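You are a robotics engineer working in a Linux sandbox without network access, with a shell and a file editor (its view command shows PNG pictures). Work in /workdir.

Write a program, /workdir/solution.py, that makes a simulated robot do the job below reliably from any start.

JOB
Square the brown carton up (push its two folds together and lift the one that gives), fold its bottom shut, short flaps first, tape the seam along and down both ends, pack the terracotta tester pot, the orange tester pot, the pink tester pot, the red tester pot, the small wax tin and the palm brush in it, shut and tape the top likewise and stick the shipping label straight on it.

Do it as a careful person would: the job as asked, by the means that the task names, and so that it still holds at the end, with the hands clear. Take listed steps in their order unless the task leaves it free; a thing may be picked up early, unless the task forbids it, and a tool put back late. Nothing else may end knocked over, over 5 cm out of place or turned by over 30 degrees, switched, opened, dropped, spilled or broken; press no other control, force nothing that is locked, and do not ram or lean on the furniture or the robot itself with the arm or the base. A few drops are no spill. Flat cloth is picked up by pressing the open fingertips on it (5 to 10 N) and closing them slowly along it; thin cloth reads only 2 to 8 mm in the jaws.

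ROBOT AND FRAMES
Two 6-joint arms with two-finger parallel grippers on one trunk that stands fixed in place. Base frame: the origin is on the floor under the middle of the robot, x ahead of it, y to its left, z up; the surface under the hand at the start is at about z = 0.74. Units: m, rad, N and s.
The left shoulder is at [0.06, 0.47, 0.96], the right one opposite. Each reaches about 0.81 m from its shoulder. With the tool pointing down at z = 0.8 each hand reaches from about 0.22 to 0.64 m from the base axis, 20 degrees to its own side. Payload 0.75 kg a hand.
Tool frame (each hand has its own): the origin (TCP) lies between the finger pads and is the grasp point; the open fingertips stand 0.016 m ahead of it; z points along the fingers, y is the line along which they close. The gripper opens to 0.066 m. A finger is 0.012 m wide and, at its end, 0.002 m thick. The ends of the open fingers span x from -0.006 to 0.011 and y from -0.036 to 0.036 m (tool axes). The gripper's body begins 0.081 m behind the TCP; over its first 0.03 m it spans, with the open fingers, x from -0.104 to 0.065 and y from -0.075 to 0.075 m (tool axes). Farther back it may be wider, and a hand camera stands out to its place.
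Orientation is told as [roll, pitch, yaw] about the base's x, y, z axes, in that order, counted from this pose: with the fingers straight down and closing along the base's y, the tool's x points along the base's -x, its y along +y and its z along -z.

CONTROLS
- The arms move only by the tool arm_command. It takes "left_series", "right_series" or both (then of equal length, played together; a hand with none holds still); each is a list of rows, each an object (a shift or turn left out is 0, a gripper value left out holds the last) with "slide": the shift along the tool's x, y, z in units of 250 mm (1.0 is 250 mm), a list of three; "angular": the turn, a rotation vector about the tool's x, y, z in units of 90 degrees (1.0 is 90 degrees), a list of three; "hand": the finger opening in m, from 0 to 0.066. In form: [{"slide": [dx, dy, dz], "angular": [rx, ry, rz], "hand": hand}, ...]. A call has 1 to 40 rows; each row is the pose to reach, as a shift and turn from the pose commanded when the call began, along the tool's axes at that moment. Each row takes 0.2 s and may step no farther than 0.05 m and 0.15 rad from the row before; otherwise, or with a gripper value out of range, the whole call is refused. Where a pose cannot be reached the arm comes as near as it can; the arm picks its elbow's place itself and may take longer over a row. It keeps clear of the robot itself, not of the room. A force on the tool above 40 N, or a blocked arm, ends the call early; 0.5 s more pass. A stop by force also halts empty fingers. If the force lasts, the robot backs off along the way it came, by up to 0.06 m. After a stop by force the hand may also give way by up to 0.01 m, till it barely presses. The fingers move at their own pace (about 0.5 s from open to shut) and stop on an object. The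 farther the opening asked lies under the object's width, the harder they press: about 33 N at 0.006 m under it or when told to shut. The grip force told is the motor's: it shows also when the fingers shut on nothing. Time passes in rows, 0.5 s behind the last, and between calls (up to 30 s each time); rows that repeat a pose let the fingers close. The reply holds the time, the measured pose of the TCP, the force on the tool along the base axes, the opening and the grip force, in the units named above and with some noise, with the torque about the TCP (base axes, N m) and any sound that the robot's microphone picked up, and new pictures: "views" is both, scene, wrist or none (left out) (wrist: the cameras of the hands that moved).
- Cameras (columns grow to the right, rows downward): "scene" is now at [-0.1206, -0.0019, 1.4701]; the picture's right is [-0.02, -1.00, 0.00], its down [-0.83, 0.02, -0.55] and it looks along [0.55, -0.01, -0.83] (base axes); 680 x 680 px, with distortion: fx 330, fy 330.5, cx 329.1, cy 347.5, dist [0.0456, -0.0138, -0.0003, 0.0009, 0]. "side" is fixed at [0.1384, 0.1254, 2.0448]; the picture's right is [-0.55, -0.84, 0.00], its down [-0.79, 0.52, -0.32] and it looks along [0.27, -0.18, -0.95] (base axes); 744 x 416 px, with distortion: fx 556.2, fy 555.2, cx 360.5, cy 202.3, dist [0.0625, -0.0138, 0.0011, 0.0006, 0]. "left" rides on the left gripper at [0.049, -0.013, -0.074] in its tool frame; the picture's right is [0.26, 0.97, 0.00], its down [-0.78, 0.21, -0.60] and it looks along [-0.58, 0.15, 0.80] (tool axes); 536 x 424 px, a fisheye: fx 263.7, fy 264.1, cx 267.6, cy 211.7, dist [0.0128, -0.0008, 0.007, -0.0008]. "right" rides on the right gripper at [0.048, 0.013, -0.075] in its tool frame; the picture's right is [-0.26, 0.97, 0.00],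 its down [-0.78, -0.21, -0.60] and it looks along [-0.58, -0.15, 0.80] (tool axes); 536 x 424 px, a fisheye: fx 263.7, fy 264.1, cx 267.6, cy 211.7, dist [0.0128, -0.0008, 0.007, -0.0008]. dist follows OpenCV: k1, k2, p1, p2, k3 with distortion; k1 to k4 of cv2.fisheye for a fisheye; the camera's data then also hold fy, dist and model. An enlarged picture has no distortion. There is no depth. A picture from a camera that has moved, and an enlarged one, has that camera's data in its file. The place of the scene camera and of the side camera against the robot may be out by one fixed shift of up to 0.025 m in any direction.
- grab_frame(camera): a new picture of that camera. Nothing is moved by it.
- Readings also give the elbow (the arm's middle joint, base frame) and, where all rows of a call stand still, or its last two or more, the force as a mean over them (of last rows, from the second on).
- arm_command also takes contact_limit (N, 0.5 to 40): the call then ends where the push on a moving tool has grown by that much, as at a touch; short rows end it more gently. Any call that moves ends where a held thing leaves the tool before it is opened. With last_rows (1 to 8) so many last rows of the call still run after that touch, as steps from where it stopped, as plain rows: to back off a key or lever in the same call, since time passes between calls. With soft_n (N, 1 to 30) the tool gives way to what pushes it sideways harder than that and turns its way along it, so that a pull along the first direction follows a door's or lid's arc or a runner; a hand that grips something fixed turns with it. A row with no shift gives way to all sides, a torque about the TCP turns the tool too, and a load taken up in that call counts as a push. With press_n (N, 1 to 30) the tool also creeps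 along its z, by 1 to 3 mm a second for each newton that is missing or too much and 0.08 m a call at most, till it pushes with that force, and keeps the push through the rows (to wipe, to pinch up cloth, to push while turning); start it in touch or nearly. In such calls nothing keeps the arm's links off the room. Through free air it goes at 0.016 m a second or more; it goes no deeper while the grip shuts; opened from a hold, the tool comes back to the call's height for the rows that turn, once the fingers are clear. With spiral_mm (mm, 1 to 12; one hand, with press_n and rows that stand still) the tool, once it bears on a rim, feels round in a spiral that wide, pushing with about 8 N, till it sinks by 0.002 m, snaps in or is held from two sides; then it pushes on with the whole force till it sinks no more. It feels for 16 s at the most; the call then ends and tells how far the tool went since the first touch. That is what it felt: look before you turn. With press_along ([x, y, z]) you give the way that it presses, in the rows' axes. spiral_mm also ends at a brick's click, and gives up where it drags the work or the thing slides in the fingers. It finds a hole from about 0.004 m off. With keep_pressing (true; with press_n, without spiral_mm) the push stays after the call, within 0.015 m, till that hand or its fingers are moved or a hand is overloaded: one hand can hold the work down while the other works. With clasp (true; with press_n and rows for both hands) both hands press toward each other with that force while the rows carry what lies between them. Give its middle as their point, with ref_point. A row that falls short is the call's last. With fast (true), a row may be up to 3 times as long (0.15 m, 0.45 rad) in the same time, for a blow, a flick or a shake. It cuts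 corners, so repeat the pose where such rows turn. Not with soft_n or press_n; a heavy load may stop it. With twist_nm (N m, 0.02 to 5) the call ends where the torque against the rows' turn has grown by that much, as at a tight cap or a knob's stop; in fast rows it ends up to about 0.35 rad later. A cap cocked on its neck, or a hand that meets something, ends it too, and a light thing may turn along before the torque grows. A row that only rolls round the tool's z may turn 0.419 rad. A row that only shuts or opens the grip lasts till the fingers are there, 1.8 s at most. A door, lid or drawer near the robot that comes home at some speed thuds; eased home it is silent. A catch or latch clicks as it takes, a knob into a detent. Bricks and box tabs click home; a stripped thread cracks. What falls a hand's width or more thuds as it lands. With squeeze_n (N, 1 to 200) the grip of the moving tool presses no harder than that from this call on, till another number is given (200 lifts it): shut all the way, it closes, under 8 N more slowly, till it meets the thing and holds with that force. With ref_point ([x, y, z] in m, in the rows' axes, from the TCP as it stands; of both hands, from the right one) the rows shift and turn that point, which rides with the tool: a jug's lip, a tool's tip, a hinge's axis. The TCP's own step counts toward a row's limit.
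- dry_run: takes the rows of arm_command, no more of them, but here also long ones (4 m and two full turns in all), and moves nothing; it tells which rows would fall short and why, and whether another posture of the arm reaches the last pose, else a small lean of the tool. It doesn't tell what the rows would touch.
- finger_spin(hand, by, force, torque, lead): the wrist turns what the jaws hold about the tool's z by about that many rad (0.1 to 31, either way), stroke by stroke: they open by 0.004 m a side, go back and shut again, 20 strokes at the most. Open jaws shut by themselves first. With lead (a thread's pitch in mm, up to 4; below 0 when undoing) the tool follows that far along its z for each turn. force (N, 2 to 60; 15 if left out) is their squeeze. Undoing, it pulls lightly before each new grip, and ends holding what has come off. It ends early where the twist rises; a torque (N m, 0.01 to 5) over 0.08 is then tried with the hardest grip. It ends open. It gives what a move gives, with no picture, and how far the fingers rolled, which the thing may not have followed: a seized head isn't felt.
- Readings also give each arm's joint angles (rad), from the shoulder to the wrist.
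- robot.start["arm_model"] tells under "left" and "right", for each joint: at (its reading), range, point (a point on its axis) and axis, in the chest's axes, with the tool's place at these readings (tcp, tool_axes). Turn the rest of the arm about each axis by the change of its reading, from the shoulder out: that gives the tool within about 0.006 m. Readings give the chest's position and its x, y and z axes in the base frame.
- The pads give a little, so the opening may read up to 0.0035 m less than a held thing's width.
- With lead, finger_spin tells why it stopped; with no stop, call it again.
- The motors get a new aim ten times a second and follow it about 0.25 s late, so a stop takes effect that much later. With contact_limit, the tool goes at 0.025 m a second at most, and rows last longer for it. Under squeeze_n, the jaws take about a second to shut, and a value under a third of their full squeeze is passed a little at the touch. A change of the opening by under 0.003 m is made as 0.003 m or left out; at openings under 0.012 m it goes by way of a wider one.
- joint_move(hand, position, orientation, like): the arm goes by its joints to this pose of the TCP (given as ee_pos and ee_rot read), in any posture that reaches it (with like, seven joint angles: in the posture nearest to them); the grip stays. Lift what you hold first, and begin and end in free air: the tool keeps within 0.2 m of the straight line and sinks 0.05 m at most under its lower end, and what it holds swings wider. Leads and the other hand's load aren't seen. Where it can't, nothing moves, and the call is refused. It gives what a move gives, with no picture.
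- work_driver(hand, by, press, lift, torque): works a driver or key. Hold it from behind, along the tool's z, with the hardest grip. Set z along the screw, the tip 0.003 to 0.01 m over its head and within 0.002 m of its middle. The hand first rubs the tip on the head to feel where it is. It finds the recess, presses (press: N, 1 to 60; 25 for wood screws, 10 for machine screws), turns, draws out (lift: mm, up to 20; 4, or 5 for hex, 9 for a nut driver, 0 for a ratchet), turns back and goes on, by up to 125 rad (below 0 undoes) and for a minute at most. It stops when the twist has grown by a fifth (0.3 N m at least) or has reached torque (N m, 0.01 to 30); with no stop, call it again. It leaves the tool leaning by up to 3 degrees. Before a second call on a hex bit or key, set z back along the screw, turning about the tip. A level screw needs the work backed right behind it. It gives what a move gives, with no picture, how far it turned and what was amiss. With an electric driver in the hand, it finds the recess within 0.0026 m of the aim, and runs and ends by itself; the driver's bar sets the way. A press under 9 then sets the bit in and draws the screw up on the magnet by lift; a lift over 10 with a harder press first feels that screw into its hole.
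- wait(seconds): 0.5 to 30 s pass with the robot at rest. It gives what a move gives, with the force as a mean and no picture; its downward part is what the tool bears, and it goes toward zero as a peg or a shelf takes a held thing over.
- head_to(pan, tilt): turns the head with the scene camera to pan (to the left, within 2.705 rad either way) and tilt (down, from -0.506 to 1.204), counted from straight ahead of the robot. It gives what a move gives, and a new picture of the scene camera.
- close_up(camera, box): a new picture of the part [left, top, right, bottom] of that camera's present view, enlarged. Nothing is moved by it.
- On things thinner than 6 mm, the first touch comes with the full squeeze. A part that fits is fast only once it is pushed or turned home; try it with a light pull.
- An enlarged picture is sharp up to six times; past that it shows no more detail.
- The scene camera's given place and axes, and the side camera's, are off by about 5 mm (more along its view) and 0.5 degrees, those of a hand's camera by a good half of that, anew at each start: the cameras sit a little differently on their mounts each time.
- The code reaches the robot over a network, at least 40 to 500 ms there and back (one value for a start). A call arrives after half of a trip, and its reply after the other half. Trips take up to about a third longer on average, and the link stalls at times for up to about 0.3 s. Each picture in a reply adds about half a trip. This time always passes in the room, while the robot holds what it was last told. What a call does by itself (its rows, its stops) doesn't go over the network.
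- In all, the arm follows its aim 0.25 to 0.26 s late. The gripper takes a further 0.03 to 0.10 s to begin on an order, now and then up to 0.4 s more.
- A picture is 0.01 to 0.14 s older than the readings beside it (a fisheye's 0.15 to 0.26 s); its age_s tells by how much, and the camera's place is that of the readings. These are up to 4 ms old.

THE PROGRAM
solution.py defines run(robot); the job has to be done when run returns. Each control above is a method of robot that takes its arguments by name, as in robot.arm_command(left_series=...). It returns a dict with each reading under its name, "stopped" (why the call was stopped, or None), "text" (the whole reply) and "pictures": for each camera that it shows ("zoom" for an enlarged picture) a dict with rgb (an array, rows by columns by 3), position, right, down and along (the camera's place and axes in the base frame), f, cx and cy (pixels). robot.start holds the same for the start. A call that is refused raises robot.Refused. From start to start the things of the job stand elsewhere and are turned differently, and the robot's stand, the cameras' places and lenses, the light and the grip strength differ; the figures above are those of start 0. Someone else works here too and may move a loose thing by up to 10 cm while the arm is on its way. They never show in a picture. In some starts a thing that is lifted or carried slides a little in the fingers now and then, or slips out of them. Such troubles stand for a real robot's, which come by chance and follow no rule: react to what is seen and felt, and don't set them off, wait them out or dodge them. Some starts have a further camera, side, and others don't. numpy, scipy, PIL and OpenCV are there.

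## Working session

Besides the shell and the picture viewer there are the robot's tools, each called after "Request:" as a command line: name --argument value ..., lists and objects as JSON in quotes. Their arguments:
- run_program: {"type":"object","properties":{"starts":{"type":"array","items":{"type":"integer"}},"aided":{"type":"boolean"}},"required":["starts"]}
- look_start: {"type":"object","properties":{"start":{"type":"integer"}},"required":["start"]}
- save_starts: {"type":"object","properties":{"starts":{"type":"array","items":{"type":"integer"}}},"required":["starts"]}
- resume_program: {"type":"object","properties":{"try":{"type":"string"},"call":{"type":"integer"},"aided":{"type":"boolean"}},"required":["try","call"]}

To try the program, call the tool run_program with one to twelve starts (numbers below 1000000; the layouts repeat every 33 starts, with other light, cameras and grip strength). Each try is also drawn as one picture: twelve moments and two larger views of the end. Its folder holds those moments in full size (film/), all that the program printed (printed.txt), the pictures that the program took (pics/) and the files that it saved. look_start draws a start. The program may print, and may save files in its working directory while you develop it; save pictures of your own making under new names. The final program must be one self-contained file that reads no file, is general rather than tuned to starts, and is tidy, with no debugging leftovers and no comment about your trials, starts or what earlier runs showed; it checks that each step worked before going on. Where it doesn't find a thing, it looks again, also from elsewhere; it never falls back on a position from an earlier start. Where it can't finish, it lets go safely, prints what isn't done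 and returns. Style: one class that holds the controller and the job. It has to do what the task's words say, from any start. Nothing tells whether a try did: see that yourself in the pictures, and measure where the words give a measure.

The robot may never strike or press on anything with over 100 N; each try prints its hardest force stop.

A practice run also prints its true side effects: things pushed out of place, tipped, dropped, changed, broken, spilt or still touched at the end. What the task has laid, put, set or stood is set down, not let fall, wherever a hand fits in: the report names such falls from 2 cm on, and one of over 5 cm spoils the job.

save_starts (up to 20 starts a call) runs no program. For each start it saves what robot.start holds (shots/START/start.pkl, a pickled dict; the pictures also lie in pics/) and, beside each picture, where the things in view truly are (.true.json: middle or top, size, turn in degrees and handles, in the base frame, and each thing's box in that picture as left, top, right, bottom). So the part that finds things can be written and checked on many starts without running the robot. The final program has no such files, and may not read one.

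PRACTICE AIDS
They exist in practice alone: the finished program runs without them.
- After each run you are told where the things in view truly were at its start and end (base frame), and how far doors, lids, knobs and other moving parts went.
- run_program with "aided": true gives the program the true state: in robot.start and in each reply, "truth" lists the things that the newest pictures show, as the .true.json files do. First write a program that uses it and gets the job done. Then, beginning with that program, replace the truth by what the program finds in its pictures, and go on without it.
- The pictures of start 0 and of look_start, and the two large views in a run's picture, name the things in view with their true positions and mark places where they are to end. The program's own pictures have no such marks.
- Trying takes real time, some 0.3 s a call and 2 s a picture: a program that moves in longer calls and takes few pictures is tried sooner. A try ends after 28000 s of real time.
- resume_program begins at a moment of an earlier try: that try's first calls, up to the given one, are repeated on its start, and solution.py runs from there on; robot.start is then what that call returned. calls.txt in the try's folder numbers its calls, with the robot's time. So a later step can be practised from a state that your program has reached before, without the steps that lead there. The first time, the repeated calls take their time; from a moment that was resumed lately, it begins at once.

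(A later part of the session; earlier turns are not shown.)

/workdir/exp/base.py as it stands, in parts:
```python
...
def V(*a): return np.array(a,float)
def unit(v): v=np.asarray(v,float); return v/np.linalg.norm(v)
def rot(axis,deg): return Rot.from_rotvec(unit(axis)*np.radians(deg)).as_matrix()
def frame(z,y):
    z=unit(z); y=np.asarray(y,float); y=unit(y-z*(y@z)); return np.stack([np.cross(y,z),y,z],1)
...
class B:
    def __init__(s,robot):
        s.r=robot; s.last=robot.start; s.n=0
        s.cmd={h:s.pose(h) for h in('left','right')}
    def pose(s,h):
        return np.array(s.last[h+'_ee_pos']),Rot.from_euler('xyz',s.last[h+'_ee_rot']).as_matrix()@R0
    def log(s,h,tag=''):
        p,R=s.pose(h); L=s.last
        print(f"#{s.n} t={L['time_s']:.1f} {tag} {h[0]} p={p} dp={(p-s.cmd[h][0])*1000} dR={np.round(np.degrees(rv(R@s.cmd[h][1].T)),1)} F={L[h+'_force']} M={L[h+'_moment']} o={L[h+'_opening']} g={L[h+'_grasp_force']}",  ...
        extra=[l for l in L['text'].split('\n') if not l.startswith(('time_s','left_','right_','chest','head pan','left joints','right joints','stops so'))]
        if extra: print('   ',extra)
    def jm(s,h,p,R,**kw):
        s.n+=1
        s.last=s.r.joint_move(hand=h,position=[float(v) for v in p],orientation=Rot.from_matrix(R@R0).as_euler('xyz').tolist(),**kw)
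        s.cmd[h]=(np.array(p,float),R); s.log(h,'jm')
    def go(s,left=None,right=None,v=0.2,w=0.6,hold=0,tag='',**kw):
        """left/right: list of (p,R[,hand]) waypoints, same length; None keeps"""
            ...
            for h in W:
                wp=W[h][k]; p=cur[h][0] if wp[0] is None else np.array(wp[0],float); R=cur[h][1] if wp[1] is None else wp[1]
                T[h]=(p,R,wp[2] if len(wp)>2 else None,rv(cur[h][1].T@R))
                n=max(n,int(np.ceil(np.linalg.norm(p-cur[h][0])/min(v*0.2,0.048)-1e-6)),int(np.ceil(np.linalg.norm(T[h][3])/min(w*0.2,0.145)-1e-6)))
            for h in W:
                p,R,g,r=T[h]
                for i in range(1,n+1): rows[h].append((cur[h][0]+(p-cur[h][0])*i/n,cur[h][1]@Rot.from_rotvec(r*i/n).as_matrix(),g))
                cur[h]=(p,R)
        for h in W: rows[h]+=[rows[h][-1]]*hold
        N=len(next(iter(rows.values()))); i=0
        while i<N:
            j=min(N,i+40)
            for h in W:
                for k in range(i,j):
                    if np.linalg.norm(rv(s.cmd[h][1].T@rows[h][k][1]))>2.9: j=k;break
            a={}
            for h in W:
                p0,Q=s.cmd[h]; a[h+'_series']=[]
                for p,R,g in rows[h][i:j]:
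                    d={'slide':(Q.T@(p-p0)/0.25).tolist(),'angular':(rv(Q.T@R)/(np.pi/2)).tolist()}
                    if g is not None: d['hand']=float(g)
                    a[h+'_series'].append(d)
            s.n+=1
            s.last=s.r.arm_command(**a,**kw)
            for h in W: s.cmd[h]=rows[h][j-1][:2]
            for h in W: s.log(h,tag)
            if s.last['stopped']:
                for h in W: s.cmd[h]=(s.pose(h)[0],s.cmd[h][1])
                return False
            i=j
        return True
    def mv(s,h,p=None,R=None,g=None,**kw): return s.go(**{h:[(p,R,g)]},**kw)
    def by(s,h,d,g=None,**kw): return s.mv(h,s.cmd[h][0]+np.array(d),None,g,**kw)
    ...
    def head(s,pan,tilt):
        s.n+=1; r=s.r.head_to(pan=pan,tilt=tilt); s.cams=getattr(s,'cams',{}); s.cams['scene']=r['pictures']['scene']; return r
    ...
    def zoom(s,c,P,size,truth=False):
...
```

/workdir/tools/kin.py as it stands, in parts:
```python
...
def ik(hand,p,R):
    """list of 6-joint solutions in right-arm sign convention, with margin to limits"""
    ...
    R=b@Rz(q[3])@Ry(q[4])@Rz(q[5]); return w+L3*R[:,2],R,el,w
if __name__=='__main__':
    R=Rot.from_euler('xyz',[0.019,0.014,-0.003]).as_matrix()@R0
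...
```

Request:
run_program --starts '[11]' --aided true

```text
start 11: the program ran to its end; ended at 22 s after 17 calls; force stops 0; side effects: kit gun is still touched; picture: runs/007_start11/film.png
truly, at the start (base frame, m): brown carton middle [0.43, -0.155, 0.742], turned -90.0 degrees; terracotta tester pot middle [0.287, 0.023, 0.766], turned -173.0 degrees; brown carton inside top [0.385, -0.155, 0.823], turned -90.0 degrees; orange tester pot middle [0.375, 0.084, 0.766], turned -106.0 degrees; pink tester pot middle [0.312, 0.179, 0.766], turned -93.0 degrees; red tester pot middle [0.478, 0.029, 0.766], turned -67.0 degrees; small wax tin middle [0.36, 0.007, 0.754], turned -111.0 degrees; palm brush middle [0.536, 0.181, 0.771], turned 161.0 degrees; shipping label middle [0.59, 0.075, 0.815], turned -90.0 degrees; brown carton left wall middle [0.43, -0.125, 0.748], turned to 2.0 degrees (shut 90.0, open 0.0); brown carton left bottom flap middle [0.343, -0.125, 0.748], turned to 0.0 degrees (shut 90.0, open 0.0); brown carton front bottom flap middle [0.339, -0.155, 0.742], turned to 0.0 degrees (shut 90.0, open 0.0); brown carton back wall middle [0.43, -0.315, 0.751], turned to 178.0 degrees (shut 90.0, open 0.0); brown carton back bottom flap middle [0.339, -0.315, 0.751], turned to 0.0 degrees (shut 90.0, open 0.0); brown carton left top flap middle [0.517, -0.125, 0.748], turned to 0.0 degrees (shut 90.0, open 0.0); brown carton front top flap middle [0.521, -0.155, 0.742], turned to 0.0 degrees (shut 90.0, open 0.0)
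truly, at the end (base frame, m): brown carton middle [0.43, -0.155, 0.742], turned -90.0 degrees; terracotta tester pot middle [0.287, 0.023, 0.766], turned -173.0 degrees; brown carton inside top [0.385, -0.155, 0.823], turned -90.0 degrees; orange tester pot middle [0.375, 0.084, 0.766], turned -106.0 degrees; pink tester pot middle [0.312, 0.179, 0.766], turned -93.0 degrees; red tester pot middle [0.478, 0.029, 0.766], turned -67.0 degrees; small wax tin middle [0.36, 0.007, 0.754], turned -111.0 degrees; palm brush middle [0.536, 0.181, 0.771], turned 161.0 degrees; shipping label middle [0.59, 0.075, 0.815], turned -90.0 degrees; red tape gun middle [0.417, -0.269, 0.979], turned 80.0 degrees; brown carton back wall middle [0.43, -0.315, 0.751], turned to 178.0 degrees (shut 90.0, open 0.0); brown carton back bottom flap middle [0.339, -0.315, 0.751], turned to 0.0 degrees (shut 90.0, open 0.0); brown carton right bottom flap middle [0.343, -0.345, 0.745], turned to -0.0 degrees (shut 90.0, open 0.0); brown carton back top flap middle [0.521, -0.315, 0.751], turned to 0.0 degrees (shut 90.0, open 0.0); brown carton front bottom flap middle [0.339, -0.155, 0.742], turned to 0.0 degrees (shut 90.0, open 0.0); brown carton left wall middle [0.43, -0.125, 0.748], turned to 2.0 degrees (shut 90.0, open 0.0)
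truly, parts that move: brown carton left wall turns from 90 (shut) to 0 (open) degrees: 2 at the start, 2 to 2 on the way, 2 at the end; brown carton left bottom flap turns from 90 (shut) to 0 (open) degrees: 0 at the start, 0 to 0 on the way, 0 at the end; brown carton front bottom flap turns from 90 (shut) to 0 (open) degrees: 0 at the start, 0 to 0 on the way, 0 at the end; brown carton back wall turns from 90 (shut) to 0 (open) degrees: 178 at the start, 178 to 178 on the way, 178 at the end; brown carton back bottom flap turns from 90 (shut) to 0 (open) degrees: 0 at the start, 0 to 0 on the way, 0 at the end; brown carton left top flap turns from 90 (shut) to 0 (open) degrees: 0 at the start, 0 to 0 on the way, 0 at the end; brown carton front top flap turns from 90 (shut) to 0 (open) degrees: 0 at the start, 0 to 0 on the way, 0 at the end; brown carton back top flap turns from 90 (shut) to 0 (open) degrees: 0 at the start, 0 to 0 on the way, 0 at the end
```

```bash
cd /workdir; cat $(ls -d runs/* | tail -1)/log.txt | cut -c1-200; tools/m.py last -c 4 -s 420 3-40
```

```text
#1 t=1.9 jm l p=[0.2507 0.3994 1.0479] dp=[ 0.7 -0.6 -2.1] dR=[ 0.3  0.7 -0. ] F=[3.3, -2.8, 2.5] M=[0.09, 0.08, 0.09] o=0.0659 g=0.1 
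#3 t=5.9 jm r p=[ 0.4145 -0.583   0.8758] dp=[-1.4531  2.6147 -8.0564] dR=[0.6 1.2 0.1] F=[6.7, -2.8, -2.9] M=[0.02, 0.06, 0.0] o=0.0659 g=0.1 
#4 t=7.2  r p=[ 0.3954 -0.5876  0.8186] dp=[-0.857   1.4877  0.1026] dR=[0.1 0.1 0.5] F=[1.0, -0.6, 3.9] M=[0.1, 0.07, 0.03] o=0.05 g=0.0 
#5 shot right
#6 t=9.3  r p=[ 0.4085 -0.5846  0.7644] dp=[-7.4531  1.0147 -3.4564] dR=[ 0.6  0.8 -0.2] F=[-4.2, 1.3, 5.0] M=[0.13, -0.02, -0.02] o=0.05 g=0.0 
#7 shot right
#8 t=11.5  r p=[ 0.409  -0.585   0.7635] dp=[-6.9531  0.6147 -4.3564] dR=[ 0.5  0.8 -0.1] F=[-3.2, -0.3, 2.7] M=[0.11, 0.0, 0.12] o=0.0218 g=23.8 
#9 shot right
#10 zoom scene
      brown carton [0.43, -0.155, 0.742] y-90.0 t0 | inside [0.385, -0.155, 0.823] y-90.0 tNone | red tape gun [0.464, -0.558, 0.769] y6.0 t0
      back B 0 | back T 0 | back wall 178 | right T -0 | right wall 2
#11 t=14.8  r p=[ 0.4061 -0.5833  0.8699] dp=[ -9.8531   2.3147 -17.9564] dR=[1.1 2.8 0.2] F=[-0.9, -0.3, -10.2] M=[-0.19, 0.22, 0.04] o=0.0218 g=24.0 
#12 shot right
#13 zoom scene
      brown carton [0.43, -0.155, 0.742] y-90.0 t0 | inside [0.385, -0.155, 0.823] y-90.0 tNone | red tape gun [0.459, -0.555, 0.866] y8.0 t11
      back B 0 | back wall 178 | right B -0 | right T -0 | right wall 2
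#14 t=17.7  r p=[ 0.3548 -0.4211  1.0291] dp=[ -5.2  -1.1 -20.9] dR=[-0.7  3.1  0.1] F=[1.0, -1.7, -9.7] M=[-0.12, 0.16, 0.05] o=0.0218 g=24.4 
#15 t=21.3  r p=[ 0.3985 -0.3031  1.0187] dp=[ -1.5  -3.1 -11.3] dR=[-1.6  0.9 -0.1] F=[-9.9, -0.4, -5.4] M=[-0.31, -0.09, -0.01] o=0.0218 g=24.2 
#16 shot right
#17 zoom scene
      brown carton [0.43, -0.155, 0.742] y-90.0 t0 | inside [0.385, -0.155, 0.823] y-90.0 tNone | red tape gun [0.417, -0.269, 0.979] y80.0 t99
      back B 0 | back T 0 | back wall 178 | front B 0 | left wall 2 | right B -0
runs/007_start11 8
```

View /workdir/tmp/m.png

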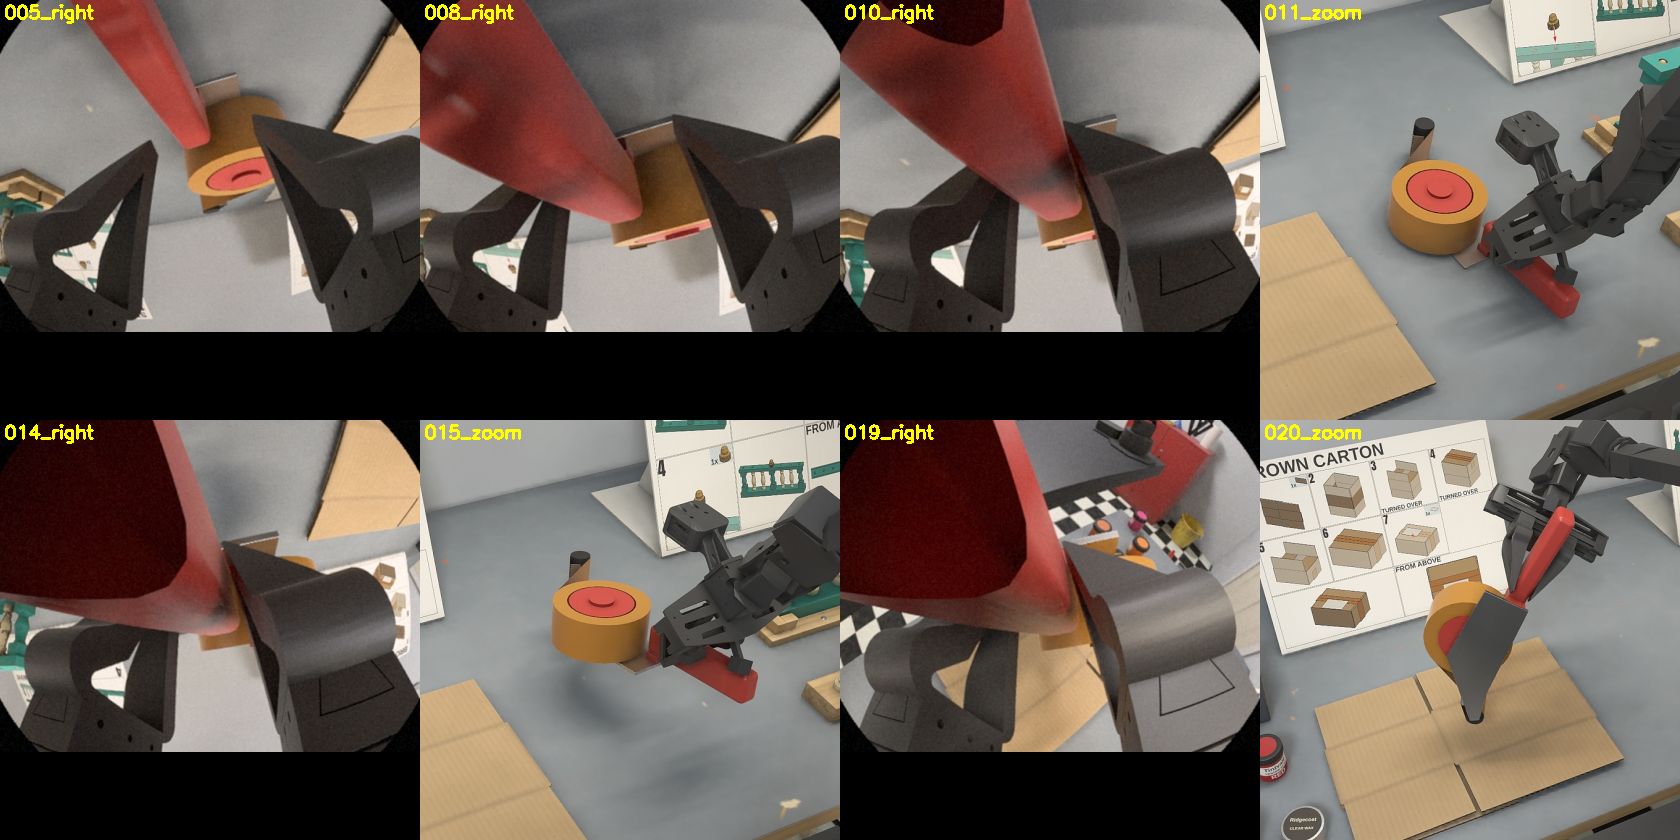

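```bash
cd /workdir; python3 - <<'E'
s=open('exp/base.py').read()
s=s.replace("""        s.cmd={h:s.pose(h) for h in('left','right')}
""","""        s.cmd={h:s.pose(h) for h in('left','right')}
        if RESUME:
            s.n=RESUME['n']; s.cmd={h:(np.array(v[0]),np.array(v[1])) for h,v in RESUME['cmd'].items()}
    def save(s):
        with open('state.jsonl','a') as f: f.write(json.dumps({'n':s.n,'cmd':{h:[v[0].tolist(),v[1].tolist()] for h,v in s.cmd.items()}})+'\\n')
""")
s=s.replace("""        p,R=s.pose(h); L=s.last
""","""        p,R=s.pose(h); L=s.last; s.save()
""")
s=s.replace("dp={(p-s.cmd[h][0])*1000}","dp={np.round((p-s.cmd[h][0])*1000)}")
s=s.replace("""                for h in W: s.cmd[h]=(s.pose(h)[0],s.cmd[h][1])
""","""                for h in W: s.cmd[h]=s.pose(h)
                s.save()
""")
open('exp/base.py','w').write(s)
E
cat > b.sh <<'E'
#!/bin/bash
# b.sh expfile [run call]
cd /workdir
python3 - "$@" <<'P'
import sys,json,glob
a=sys.argv[1:]; R=None
if len(a)>1:
    d=glob.glob(f'runs/{int(a[1]):03d}_*')[0]; n=int(a[2])
    for l in open(d+'/state.jsonl'):
        s=json.loads(l)
        if s['n']<=n: R=s
    R['n']=n
open('solution.py','w').write(f'RESUME={R!r}\n'+open('exp/base.py').read()+open('exp/'+a[0]+'.py').read())
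P
E
cat > l.sh <<'E'
#!/bin/bash
cd /workdir; d=$(ls -d runs/* | tail -1); cut -c1-${1:-190} $d/log.txt | grep -v '^#[0-9]* \(zoom\|shot\)'
E
chmod +x b.sh l.sh
cat > exp/e5.py <<'E'
def run(robot):
    b=B(robot); b.n=17
    G=rot(Z,10); al=np.radians(30)
    R=frame(G@V(np.sin(al),0,-np.cos(al)),G@Y); Rg=R.T@G
    th=np.radians(60)
    m=unit([-0.5,-0.86,0]); u=m*np.cos(th)+Z*np.sin(th); bb=m*np.sin(th)-Z*np.cos(th)
    Gw=np.stack([-u,-bb,np.cross(u,bb)],1)
    b.cmd['right']=(V(0.40,-0.30,1.03),Gw@Rg.T)
    b.by('right',[0.05,0.12,-0.04])
    for i in range(5):
        b.by('right',[0,0,-0.01])
    C=[0.45,-0.18,0.80]
    b.zoom('scene',C,0.35,True); b.zoom('side',C,0.35)
    for i in range(3):
        b.by('right',0.04*m,v=0.05)
        b.zoom('scene',C,0.35,True)
    b.zoom('side',C,0.35)
    b.by('right',[0,0,0.05],v=0.05)
    b.zoom('scene',C,0.35,True)
    b.zoom('side',C,0.35)
E
./b.sh e5
```

```text
(no output)
```

Request:
resume_program --try "007_start11" --call 17 --aided true

```text
start 11: the program ran to its end; ended at 40 s after 20 calls; force stops 0; side effects: kit gun is still touched; picture: runs/008_start11/film.png
truly, at the start (base frame, m): brown carton middle [0.43, -0.155, 0.742], turned -90.0 degrees; terracotta tester pot middle [0.287, 0.023, 0.766], turned -173.0 degrees; brown carton inside top [0.385, -0.155, 0.823], turned -90.0 degrees; orange tester pot middle [0.375, 0.084, 0.766], turned -106.0 degrees; pink tester pot middle [0.312, 0.179, 0.766], turned -93.0 degrees; red tester pot middle [0.478, 0.029, 0.766], turned -67.0 degrees; small wax tin middle [0.36, 0.007, 0.754], turned -111.0 degrees; palm brush middle [0.536, 0.181, 0.771], turned 161.0 degrees; shipping label middle [0.59, 0.075, 0.815],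 turned -90.0 degrees; brown carton left wall middle [0.43, -0.125, 0.748], turned to 2.0 degrees (shut 90.0, open 0.0); brown carton left bottom flap middle [0.343, -0.125, 0.748], turned to 0.0 degrees (shut 90.0, open 0.0); brown carton front bottom flap middle [0.339, -0.155, 0.742], turned to 0.0 degrees (shut 90.0, open 0.0); brown carton back wall middle [0.43, -0.315, 0.751], turned to 178.0 degrees (shut 90.0, open 0.0); brown carton back bottom flap middle [0.339, -0.315, 0.751], turned to 0.0 degrees (shut 90.0, open 0.0); brown carton left top flap middle [0.517, -0.125, 0.748], turned to 0.0 degrees (shut 90.0, open 0.0); brown carton front top flap middle [0.521, -0.155, 0.742], turned to 0.0 degrees (shut 90.0, open 0.0)
truly, at the end (base frame, m): brown carton middle [0.43, -0.155, 0.742], turned -90.0 degrees; terracotta tester pot middle [0.287, 0.023, 0.766], turned -173.0 degrees; brown carton inside top [0.385, -0.155, 0.823], turned -90.0 degrees; orange tester pot middle [0.375, 0.084, 0.766], turned -106.0 degrees; pink tester pot middle [0.312, 0.179, 0.766], turned -93.0 degrees; red tester pot middle [0.478, 0.029, 0.766], turned -67.0 degrees; small wax tin middle [0.36, 0.007, 0.754], turned -111.0 degrees; palm brush middle [0.536, 0.181, 0.771], turned 161.0 degrees; shipping label middle [0.59, 0.075, 0.815], turned -90.0 degrees; red tape gun middle [0.405, -0.252, 0.93], turned 78.0 degrees; brown carton back wall middle [0.43, -0.315, 0.751], turned to 178.0 degrees (shut 90.0, open 0.0); brown carton back bottom flap middle [0.339, -0.315, 0.751], turned to 0.0 degrees (shut 90.0, open 0.0); brown carton back top flap middle [0.521, -0.315, 0.751], turned to 0.0 degrees (shut 90.0, open 0.0); brown carton front bottom flap middle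 [0.339, -0.155, 0.742], turned to 0.0 degrees (shut 90.0, open 0.0); brown carton left wall middle [0.43, -0.125, 0.748], turned to 2.0 degrees (shut 90.0, open 0.0); brown carton left bottom flap middle [0.343, -0.125, 0.748], turned to 0.0 degrees (shut 90.0, open 0.0)
truly, parts that move: brown carton left wall turns from 90 (shut) to 0 (open) degrees: 2 at the start, 2 to 2 on the way, 2 at the end; brown carton left bottom flap turns from 90 (shut) to 0 (open) degrees: 0 at the start, 0 to 0 on the way, 0 at the end; brown carton front bottom flap turns from 90 (shut) to 0 (open) degrees: 0 at the start, 0 to 0 on the way, 0 at the end; brown carton back wall turns from 90 (shut) to 0 (open) degrees: 178 at the start, 178 to 178 on the way, 178 at the end; brown carton back bottom flap turns from 90 (shut) to 0 (open) degrees: 0 at the start, 0 to 0 on the way, 0 at the end; brown carton left top flap turns from 90 (shut) to 0 (open) degrees: 0 at the start, 0 to 0 on the way, 0 at the end; brown carton front top flap turns from 90 (shut) to 0 (open) degrees: 0 at the start, 0 to 0 on the way, 0 at the end; brown carton back top flap turns from 90 (shut) to 0 (open) degrees: 0 at the start, 0 to 0 on the way, 0 at the end
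```

```bash
cd /workdir; ./l.sh | grep -v 'back '; tools/m.py last -c 4 -s 420 -k zoom
```

```text
#18 t=23.8  r p=[ 0.4462 -0.1836  0.9754] dp=[ -4.  -4. -15.] dR=[-2.1  1.7  0. ] F=[-12.6, -4.2, -4.2] M=[-0.29, 0.05, 0.16] o=0.0218 g=24.3 
#19 t=24.9  r p=[ 0.4493 -0.1821  0.9702] dp=[ -1.  -2. -10.] dR=[-1.8  1.2 -0.3] F=[-0.7, 0.3, -0.8] M=[-0.22, 0.23, 0.04] o=0.0218 g=24.1 
#20 t=25.9  r p=[ 0.4502 -0.1818  0.9604] dp=[  0.  -2. -10.] dR=[-1.7  1.2 -0.3] F=[2.0, 1.6, -0.1] M=[-0.14, 0.25, 0.04] o=0.0218 g=23.7 
#21 t=26.9  r p=[ 0.4504 -0.1815  0.9522] dp=[ 0. -2. -8.] dR=[-1.4  0.9 -0.2] F=[2.5, -0.7, 1.6] M=[-0.19, 0.2, 0.03] o=0.0218 g=24.2 
#22 t=27.9  r p=[ 0.4512 -0.1798  0.9502] dp=[1. 0. 0.] dR=[-0.   0.2 -0.1] F=[2.0, 0.1, 6.8] M=[0.0, 0.03, 0.05] o=0.0218 g=24.1 
#23 t=28.9  r p=[ 0.4511 -0.1782  0.9476] dp=[1. 2. 8.] dR=[ 1.3 -0.4  0.1] F=[2.4, -0.3, 11.3] M=[0.3, -0.06, 0.09] o=0.0218 g=23.4 
      brown carton [0.43, -0.155, 0.742] y-90.0 t0 | inside [0.385, -0.155, 0.823] y-90.0 tNone | red tape gun [0.47, -0.143, 0.91] y78.0 t98
#28 t=32.3  r p=[ 0.4295 -0.2076  0.9371] dp=[-0.  7. -3.] dR=[1.3 0.5 0.3] F=[10.4, 3.6, 3.9] M=[0.76, -0.21, -0.05] o=0.0237 g=24.6 
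      brown carton [0.43, -0.155, 0.742] y-90.0 t0 | inside [0.385, -0.155, 0.823] y-90.0 tNone | red tape gun [0.45, -0.169, 0.907] y73.0 t96
#30 t=34.4  r p=[ 0.41   -0.2427  0.9376] dp=[ 0.  6. -2.] dR=[1.3 0.4 0.2] F=[9.1, 4.1, 5.0] M=[0.8, -0.24, -0.04] o=0.0237 g=24.1 
      brown carton [0.43, -0.155, 0.742] y-90.0 t0 | inside [0.385, -0.155, 0.823] y-90.0 tNone | red tape gun [0.431, -0.203, 0.908] y73.0 t96
#32 t=36.4  r p=[ 0.3908 -0.2774  0.9375] dp=[ 1.  6. -2.] dR=[1.3 0.2 0.1] F=[8.2, 3.3, 3.3] M=[0.74, -0.32, -0.12] o=0.0237 g=23.6 
      brown carton [0.43, -0.155, 0.742] y-90.0 t0 | inside [0.385, -0.155, 0.823] y-90.0 tNone | red tape gun [0.412, -0.238, 0.909] y72.0 t96
#35 t=39.2  r p=[ 0.3863 -0.2848  0.9688] dp=[ -3.  -1. -21.] dR=[-1.7  2.7  0.4] F=[-0.6, 0.7, -9.3] M=[-0.27, -0.11, -0.04] o=0.0218 g=24.4 
      brown carton [0.43, -0.155, 0.742] y-90.0 t0 | inside [0.385, -0.155, 0.823] y-90.0 tNone | red tape gun [0.405, -0.252, 0.93] y78.0 t97
runs/008_start11 9
```

View /workdir/tmp/m.png

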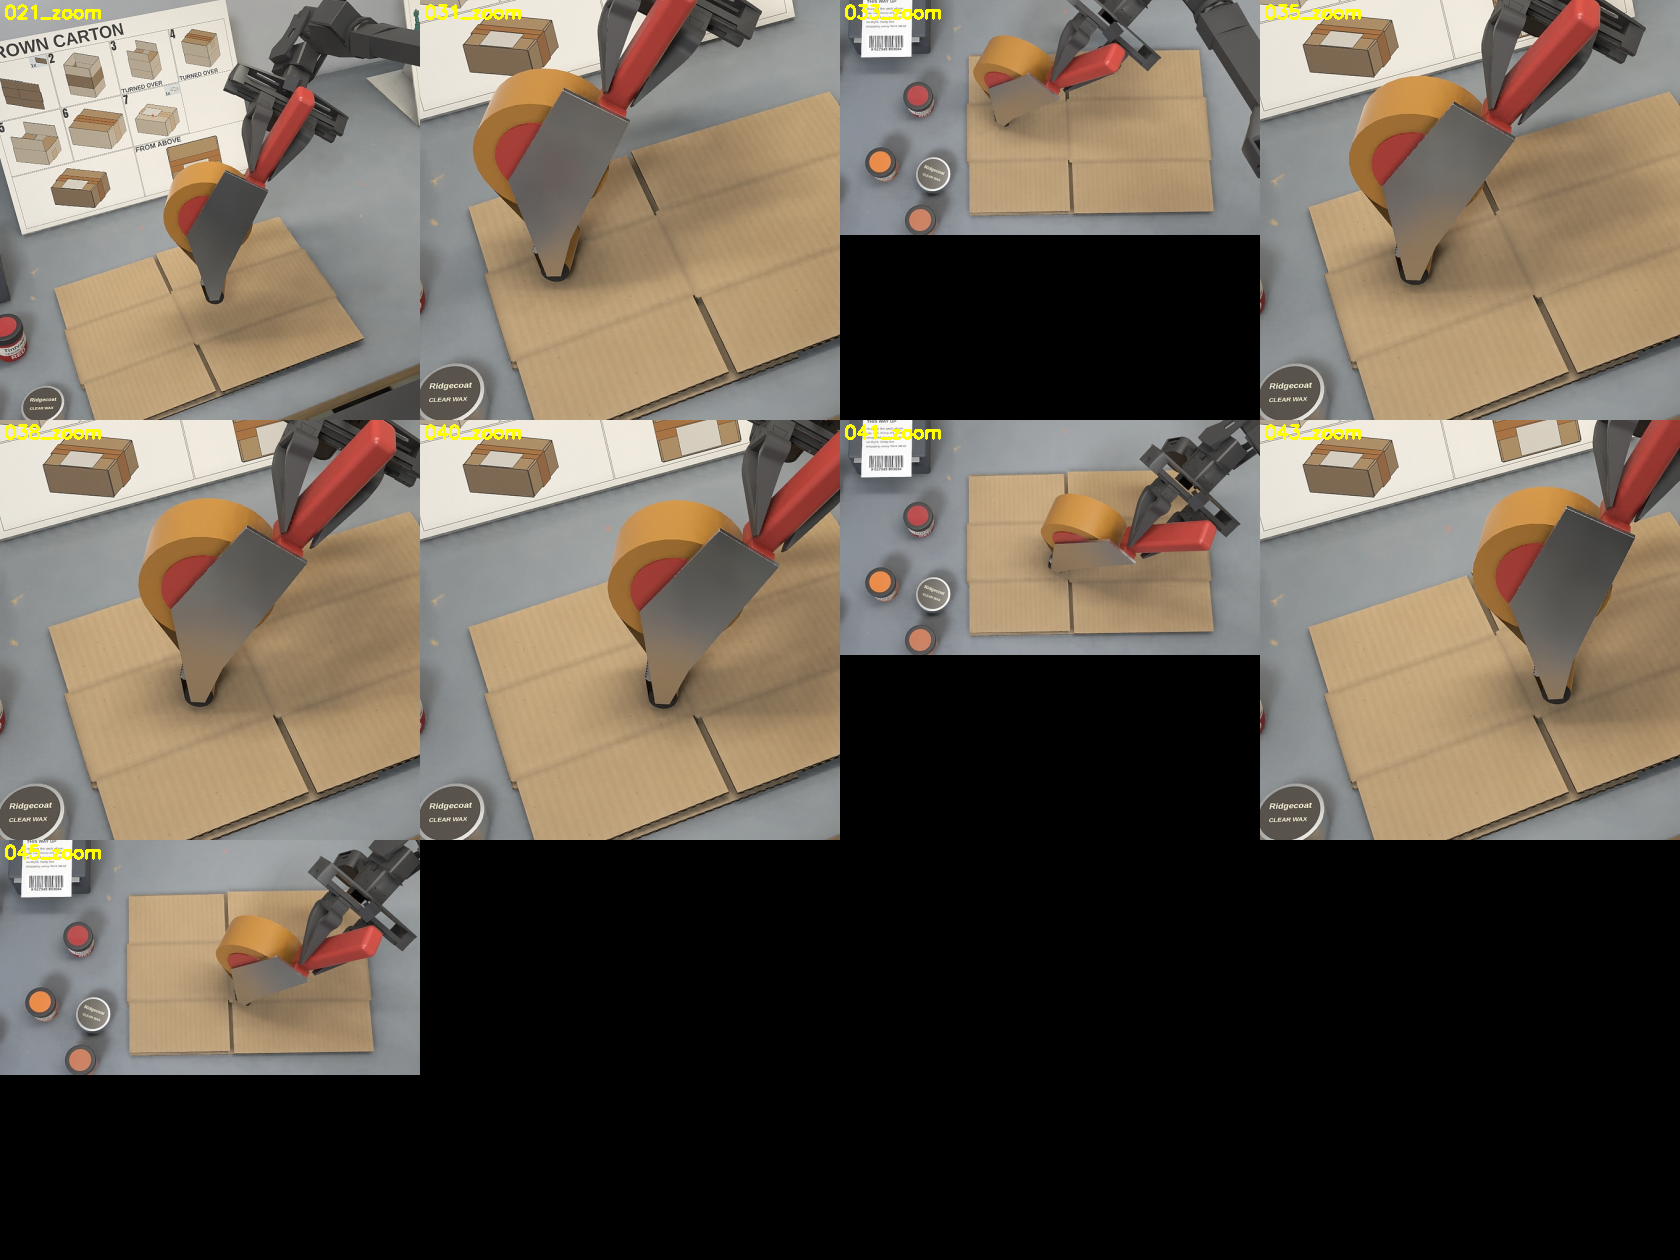

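```bash
cd /workdir; cat > exp/e6.py <<'E'
def run(robot):
    b=B(robot)
    G=rot(Z,10); al=np.radians(38)
    R=frame(G@V(np.sin(al),0,-np.cos(al)),G@Y); Rg=R.T@G
    ro=Rg@V(0.182,-0.039,0.018)+V(0,0,0.016)
    def P(roller,m,th):
        th=np.radians(th); m=unit(m); u=m*np.cos(th)+Z*np.sin(th); bb=m*np.sin(th)-Z*np.cos(th)
        Gw=np.stack([-u,-bb,np.cross(u,bb)],1); Rt=Gw@Rg.T
        return (np.array(roller)-Rt@ro,Rt)
    b.go(right=[P([0.35,-0.15,0.95],[-0.5,-0.86,0],40)])
    b.zoom('scene',[0.35,-0.15,0.95],0.14,True)
    b.go(right=[P([0.30,-0.25,0.95],[0.5,-0.86,0],60)])
    b.zoom('scene',[0.30,-0.25,0.95],0.14,True)
    b.go(right=[P([0.30,-0.25,0.95],[0.86,-0.5,0],60)])
    b.zoom('scene',[0.30,-0.25,0.95],0.14,True)
    m=V(0,-1,0)
    b.go(right=[P([0.43,-0.10,0.82],m,80)])
    for z in (0.78,0.77,0.76,0.75,0.74):
        b.go(right=[P([0.43,-0.10,z],m,80)])
    C=[0.43,-0.15,0.78]
    b.zoom('scene',C,0.25,True)
    for i in range(2):
        b.by('right',0.05*m,v=0.05)
        b.zoom('scene',C,0.25,True)
    b.by('right',[0,0,0.06],v=0.05)
    b.zoom('scene',C,0.25,True)
    b.zoom('side',C,0.35)
E
./b.sh e6 8 35
```

```text
(no output)
```

Request:
resume_program --try "008_start11" --call 35 --aided true

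```text
start 11: the program ran to its end; ended at 62 s after 22 calls; force stops 0; side effects: kit gun is still touched; picture: runs/009_start11/film.png
truly, at the start (base frame, m): brown carton middle [0.43, -0.155, 0.742], turned -90.0 degrees; terracotta tester pot middle [0.287, 0.023, 0.766], turned -173.0 degrees; brown carton inside top [0.385, -0.155, 0.823], turned -90.0 degrees; orange tester pot middle [0.375, 0.084, 0.766], turned -106.0 degrees; pink tester pot middle [0.312, 0.179, 0.766], turned -93.0 degrees; red tester pot middle [0.478, 0.029, 0.766], turned -67.0 degrees; small wax tin middle [0.36, 0.007, 0.754], turned -111.0 degrees; palm brush middle [0.536, 0.181, 0.771], turned 161.0 degrees; shipping label middle [0.59, 0.075, 0.815], turned -90.0 degrees; brown carton left wall middle [0.43, -0.125, 0.748], turned to 2.0 degrees (shut 90.0, open 0.0); brown carton left bottom flap middle [0.343, -0.125, 0.748], turned to 0.0 degrees (shut 90.0, open 0.0); brown carton front bottom flap middle [0.339, -0.155, 0.742], turned to 0.0 degrees (shut 90.0, open 0.0); brown carton back wall middle [0.43, -0.315, 0.751], turned to 178.0 degrees (shut 90.0, open 0.0); brown carton back bottom flap middle [0.339, -0.315, 0.751], turned to 0.0 degrees (shut 90.0, open 0.0); brown carton left top flap middle [0.517, -0.125, 0.748], turned to 0.0 degrees (shut 90.0, open 0.0); brown carton front top flap middle [0.521, -0.155, 0.742], turned to 0.0 degrees (shut 90.0, open 0.0)
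truly, at the end (base frame, m): brown carton middle [0.43, -0.155, 0.742], turned -90.0 degrees; terracotta tester pot middle [0.287, 0.023, 0.766], turned -173.0 degrees; brown carton inside top [0.385, -0.155, 0.823], turned -90.0 degrees; orange tester pot middle [0.375, 0.084, 0.766], turned -106.0 degrees; pink tester pot middle [0.312, 0.179, 0.766], turned -93.0 degrees; red tester pot middle [0.478, 0.029, 0.766], turned -67.0 degrees; small wax tin middle [0.36, 0.007, 0.754], turned -111.0 degrees; palm brush middle [0.536, 0.181, 0.771], turned 161.0 degrees; shipping label middle [0.59, 0.075, 0.815], turned -90.0 degrees; red tape gun middle [0.449, -0.263, 0.919], turned 27.0 degrees; brown carton back wall middle [0.43, -0.315, 0.751], turned to 178.0 degrees (shut 90.0, open 0.0); brown carton back bottom flap middle [0.339, -0.315, 0.751], turned to 0.0 degrees (shut 90.0, open 0.0); brown carton back top flap middle [0.521, -0.315, 0.751], turned to 0.5 degrees (shut 90.0, open 0.0); brown carton left wall middle [0.43, -0.125, 0.748], turned to 2.0 degrees (shut 90.0, open 0.0); brown carton front bottom flap middle [0.339, -0.155, 0.742], turned to 0.0 degrees (shut 90.0, open 0.0); brown carton front top flap middle [0.521, -0.155, 0.742], turned to 0.0 degrees (shut 90.0, open 0.0)
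truly, parts that move: brown carton left wall turns from 90 (shut) to 0 (open) degrees: 2 at the start, 2 to 2 on the way, 2 at the end; brown carton left bottom flap turns from 90 (shut) to 0 (open) degrees: 0 at the start, 0 to 0 on the way, 0 at the end; brown carton front bottom flap turns from 90 (shut) to 0 (open) degrees: 0 at the start, 0 to 0 on the way, 0 at the end; brown carton back wall turns from 90 (shut) to 0 (open) degrees: 178 at the start, 178 to 178 on the way, 178 at the end; brown carton back bottom flap turns from 90 (shut) to 0 (open) degrees: 0 at the start, 0 to 0 on the way, 0 at the end; brown carton left top flap turns from 90 (shut) to 0 (open) degrees: 0 at the start, 0 to 0.5 on the way, 0.5 at the end; brown carton front top flap turns from 90 (shut) to 0 (open) degrees: 0 at the start, 0 to 0 on the way, 0 at the end; brown carton back top flap turns from 90 (shut) to 0 (open) degrees: 0 at the start, 0 to 0.6 on the way, 0.5 at the end
```

```bash
cd /workdir; ./l.sh | grep -v 'back ' | sed 's/.*| red tape/   /'; tools/m.py last -c 4 -s 420 -k zoom
```

```text
#36 t=40.8  r p=[ 0.2875 -0.2566  1.0907] dp=[  3.  -4. -12.] dR=[-2.  2.  0.] F=[7.8, 0.4, -2.6] M=[-0.42, 0.26, 0.04] o=0.0218 g=24.3 
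    gun [0.319, -0.218, 1.066] y58.0 t90
#39 t=43.8  r p=[ 0.3059 -0.2813  1.1096] dp=[-21.  25. -26.] dR=[  8.7   0.7 -31.1] F=[-9.3, -2.0, -6.6] M=[-0.21, -0.03, -0.14] o=0.0218 g=24.1 
    ['right hand out of reach, approached as far as the arm can: row 6 (row 6: joint 5 at its end (1 is at the shoulder); short by 0.009 m and 0.122 rad)']
    gun [0.316, -0.238, 1.079] y83.0 t88
#41 t=45.3  r p=[ 0.306  -0.2805  1.1088] dp=[-45.   5. -27.] dR=[  8.5   2.6 -60. ] F=[-8.4, -2.5, -6.1] M=[-0.24, 0.0, -0.15] o=0.0218 g=24.4 
    ['right hand out of reach, approached as far as the arm can: row 1 (row 1: joint 5 at its end (1 is at the shoulder); short by 0.006 m and 0.087 rad)']
    gun [0.316, -0.237, 1.077] y84.0 t87
#43 t=48.6  r p=[ 0.5067 -0.2267  0.999 ] dp=[  82. -132.  -17.] dR=[  8.2   3.5 -58.6] F=[-12.2, -1.7, -5.7] M=[-0.18, 0.08, 0.18] o=0.0218 g=24.5 
#44 t=49.6  r p=[ 0.5129 -0.2214  0.9638] dp=[  88. -126.  -12.] dR=[  8.5   2.9 -59.4] F=[0.9, -0.5, -1.0] M=[-0.17, 0.27, 0.04] o=0.0218 g=23.4 
#45 t=50.6  r p=[ 0.5147 -0.2193  0.9616] dp=[  90. -124.   -4.] dR=[  9.5   2.9 -59.4] F=[0.7, -0.4, 5.0] M=[-0.32, 0.28, 0.03] o=0.0218 g=23.6 
#46 t=51.6  r p=[ 0.5168 -0.2167  0.9609] dp=[  92. -122.    5.] dR=[ 10.9   3.  -59.6] F=[0.4, -1.4, 9.8] M=[-0.21, 0.24, 0.07] o=0.0218 g=24.2 
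#47 t=52.6  r p=[ 0.517  -0.2115  0.9604] dp=[  92. -117.   15.] dR=[ 12.    3.3 -59.4] F=[-1.8, -1.4, 15.7] M=[-0.22, 0.32, 0.08] o=0.0218 g=23.6 
#48 t=53.6  r p=[ 0.5167 -0.2056  0.9584] dp=[  92. -111.   23.] dR=[ 13.2   2.9 -59. ] F=[0.8, -0.3, 19.6] M=[-0.19, 0.23, 0.13] o=0.0218 g=23.8 
    gun [0.545, -0.194, 0.914] y37.0 t93
#50 t=56.0  r p=[ 0.474  -0.2223  0.9448] dp=[ 49. -77.   9.] dR=[ 13.7   2.9 -57.9] F=[4.2, 2.9, 14.3] M=[0.79, -0.34, 0.05] o=0.0252 g=24.4 
    gun [0.509, -0.205, 0.912] y31.0 t89
#52 t=58.3  r p=[ 0.4366 -0.252   0.9338] dp=[ 12. -57.  -2.] dR=[ 14.    1.8 -58.3] F=[7.2, 2.5, 10.4] M=[1.09, -0.9, 0.03] o=0.0278 g=23.8 
    gun [0.476, -0.232, 0.908] y29.0 t86
#54 t=60.8  r p=[ 0.423  -0.2715  0.96  ] dp=[ -2. -77. -36.] dR=[  8.2   4.7 -58.9] F=[0.0, 1.3, -8.5] M=[-0.04, -0.03, -0.1] o=0.0218 g=23.7 
    gun [0.449, -0.263, 0.919] y27.0 t90
runs/009_start11 8
```

View /workdir/tmp/m.png

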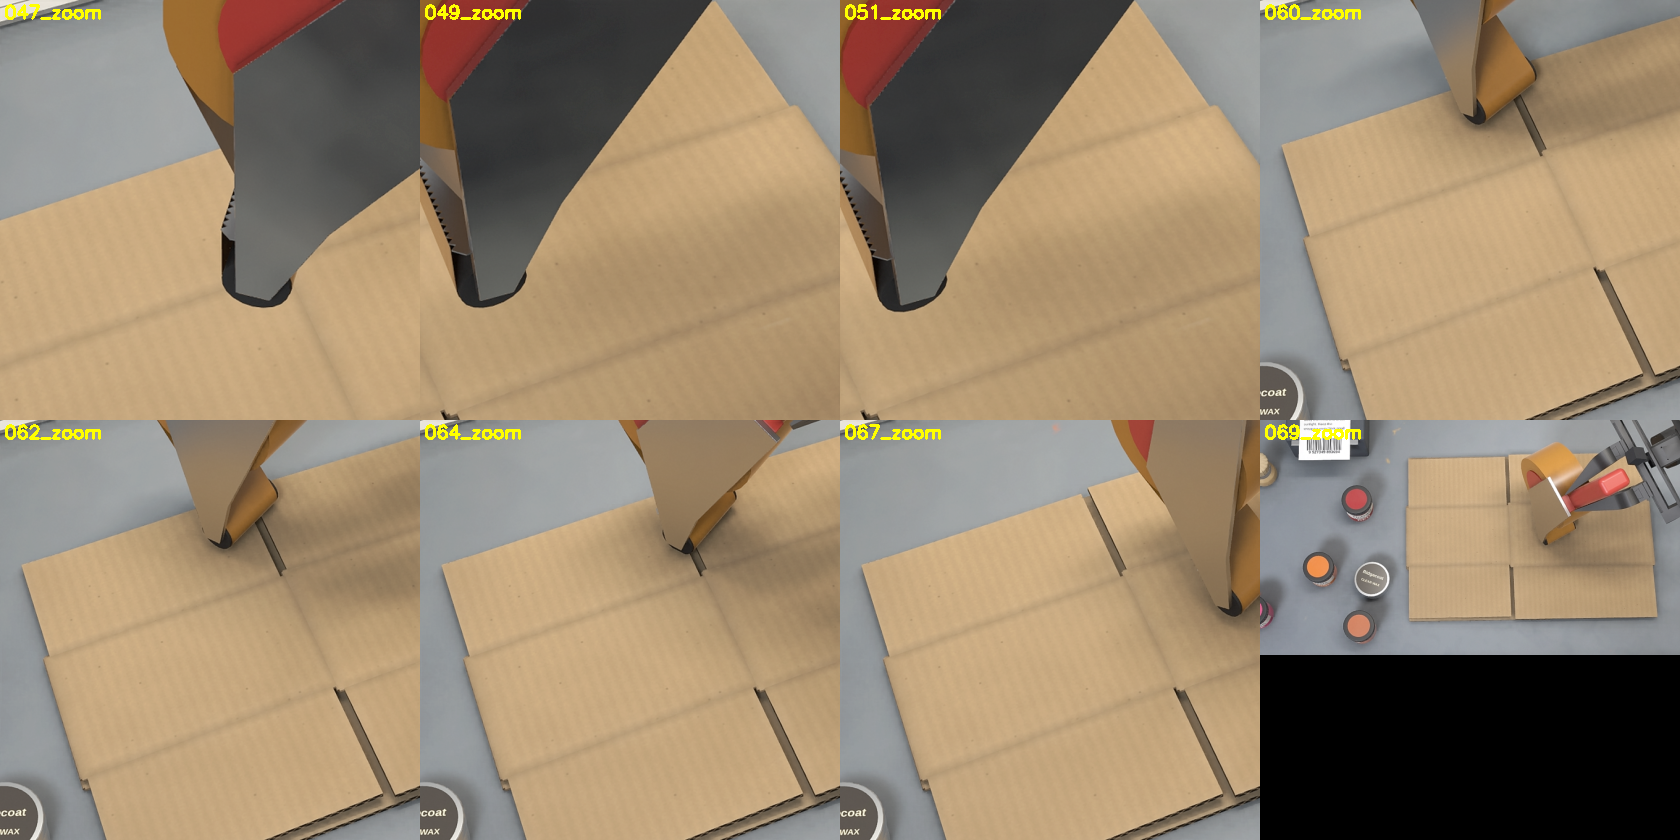

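```bash
cd /workdir
python3 - <<'E'
s=open('exp/base.py').read()
k=open('tools/kin.py').read()
k=k[k.index('SH='):k.index("if __name__")]
s=s.replace("_LOG=[]\n",k)
s=s.replace("""        for h in W: rows[h]+=[rows[h][-1]]*hold
""","""        for h in W: rows[h]+=[rows[h][-1]]*hold
        for h in W:
            for p,R,g in rows[h]:
                sol,d=ik(h,p,R)
                if not sol or max(m for q,m in sol)<0.02: raise RuntimeError(f'{h} unreachable {p} {R[:,2]} d={d:.3f} {sol}')
""")
open('exp/base.py','w').write(s)
E
cat > exp/e7.py <<'E'
def run(robot):
    b=B(robot)
    b.head(-0.25,0.8)
    t=np.radians(22)
    RL=frame([0,-np.sin(t),-np.cos(t)],[1,0,0])
    if RL[2,0]<0: RL=frame(RL[:,2],[-1,0,0])
    def RR(t): t=np.radians(t); return frame([0,np.sin(t),-np.cos(t)],[0,0,1])
    o=0.04
    def tipR(y,z,t):
        R=RR(t); return (V(0.42,y,z)-R@V(0,-o/2,0.016),R,o)
    b.jm('left',[0.42,-0.01,0.87],RL)
    b.jm('right',[0.42,-0.44,0.87],RR(30))
    b.mv('left',[0.425,-0.025,0.79],g=0.0)
    b.go(right=[tipR(-0.435,0.77,30)])
    b.go(left=[([0.425,-0.025,0.753],None)],right=[tipR(-0.435,0.74,30)],v=0.05)
    C=[0.43,-0.23,0.80]
    b.zoom('scene',C,0.6,True)
    b.go(left=[([0.425,-0.038,0.753],None)],right=[tipR(-0.41,0.742,30)],v=0.05)
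    b.zoom('scene',C,0.6,True)
    yh=-0.045-0.22
    def arc(ph):
        t=30+15*min(1,ph/60); a=np.radians(ph)
        c=V(0,yh-0.16*np.cos(a),0.748+0.16*np.sin(a))+0.014*RR(t)[:,2]+V(0,0.005,0)
        return tipR(c[1],c[2],t)
    for a0,a1 in((0,15),(15,40),(40,70)):
        b.go(right=[arc(p) for p in np.linspace(a0,a1,6)[1:]],v=0.06)
        b.zoom('scene',C,0.6,True)
    b.go(left=[([0.425,0.02,0.83],None),([0.35,0.15,0.95],None)])
    b.zoom('scene',C,0.6,True)
    b.go(right=[arc(p) for p in (75,80,85,90)],v=0.06)
    b.zoom('scene',C,0.6,True)
    b.go(right=[arc(p) for p in (80,70,60)],v=0.06)
    b.by('right',[0,-0.05,0.08])
    b.zoom('scene',C,0.6,True)
E
./b.sh e7
```

```text
(no output)
```

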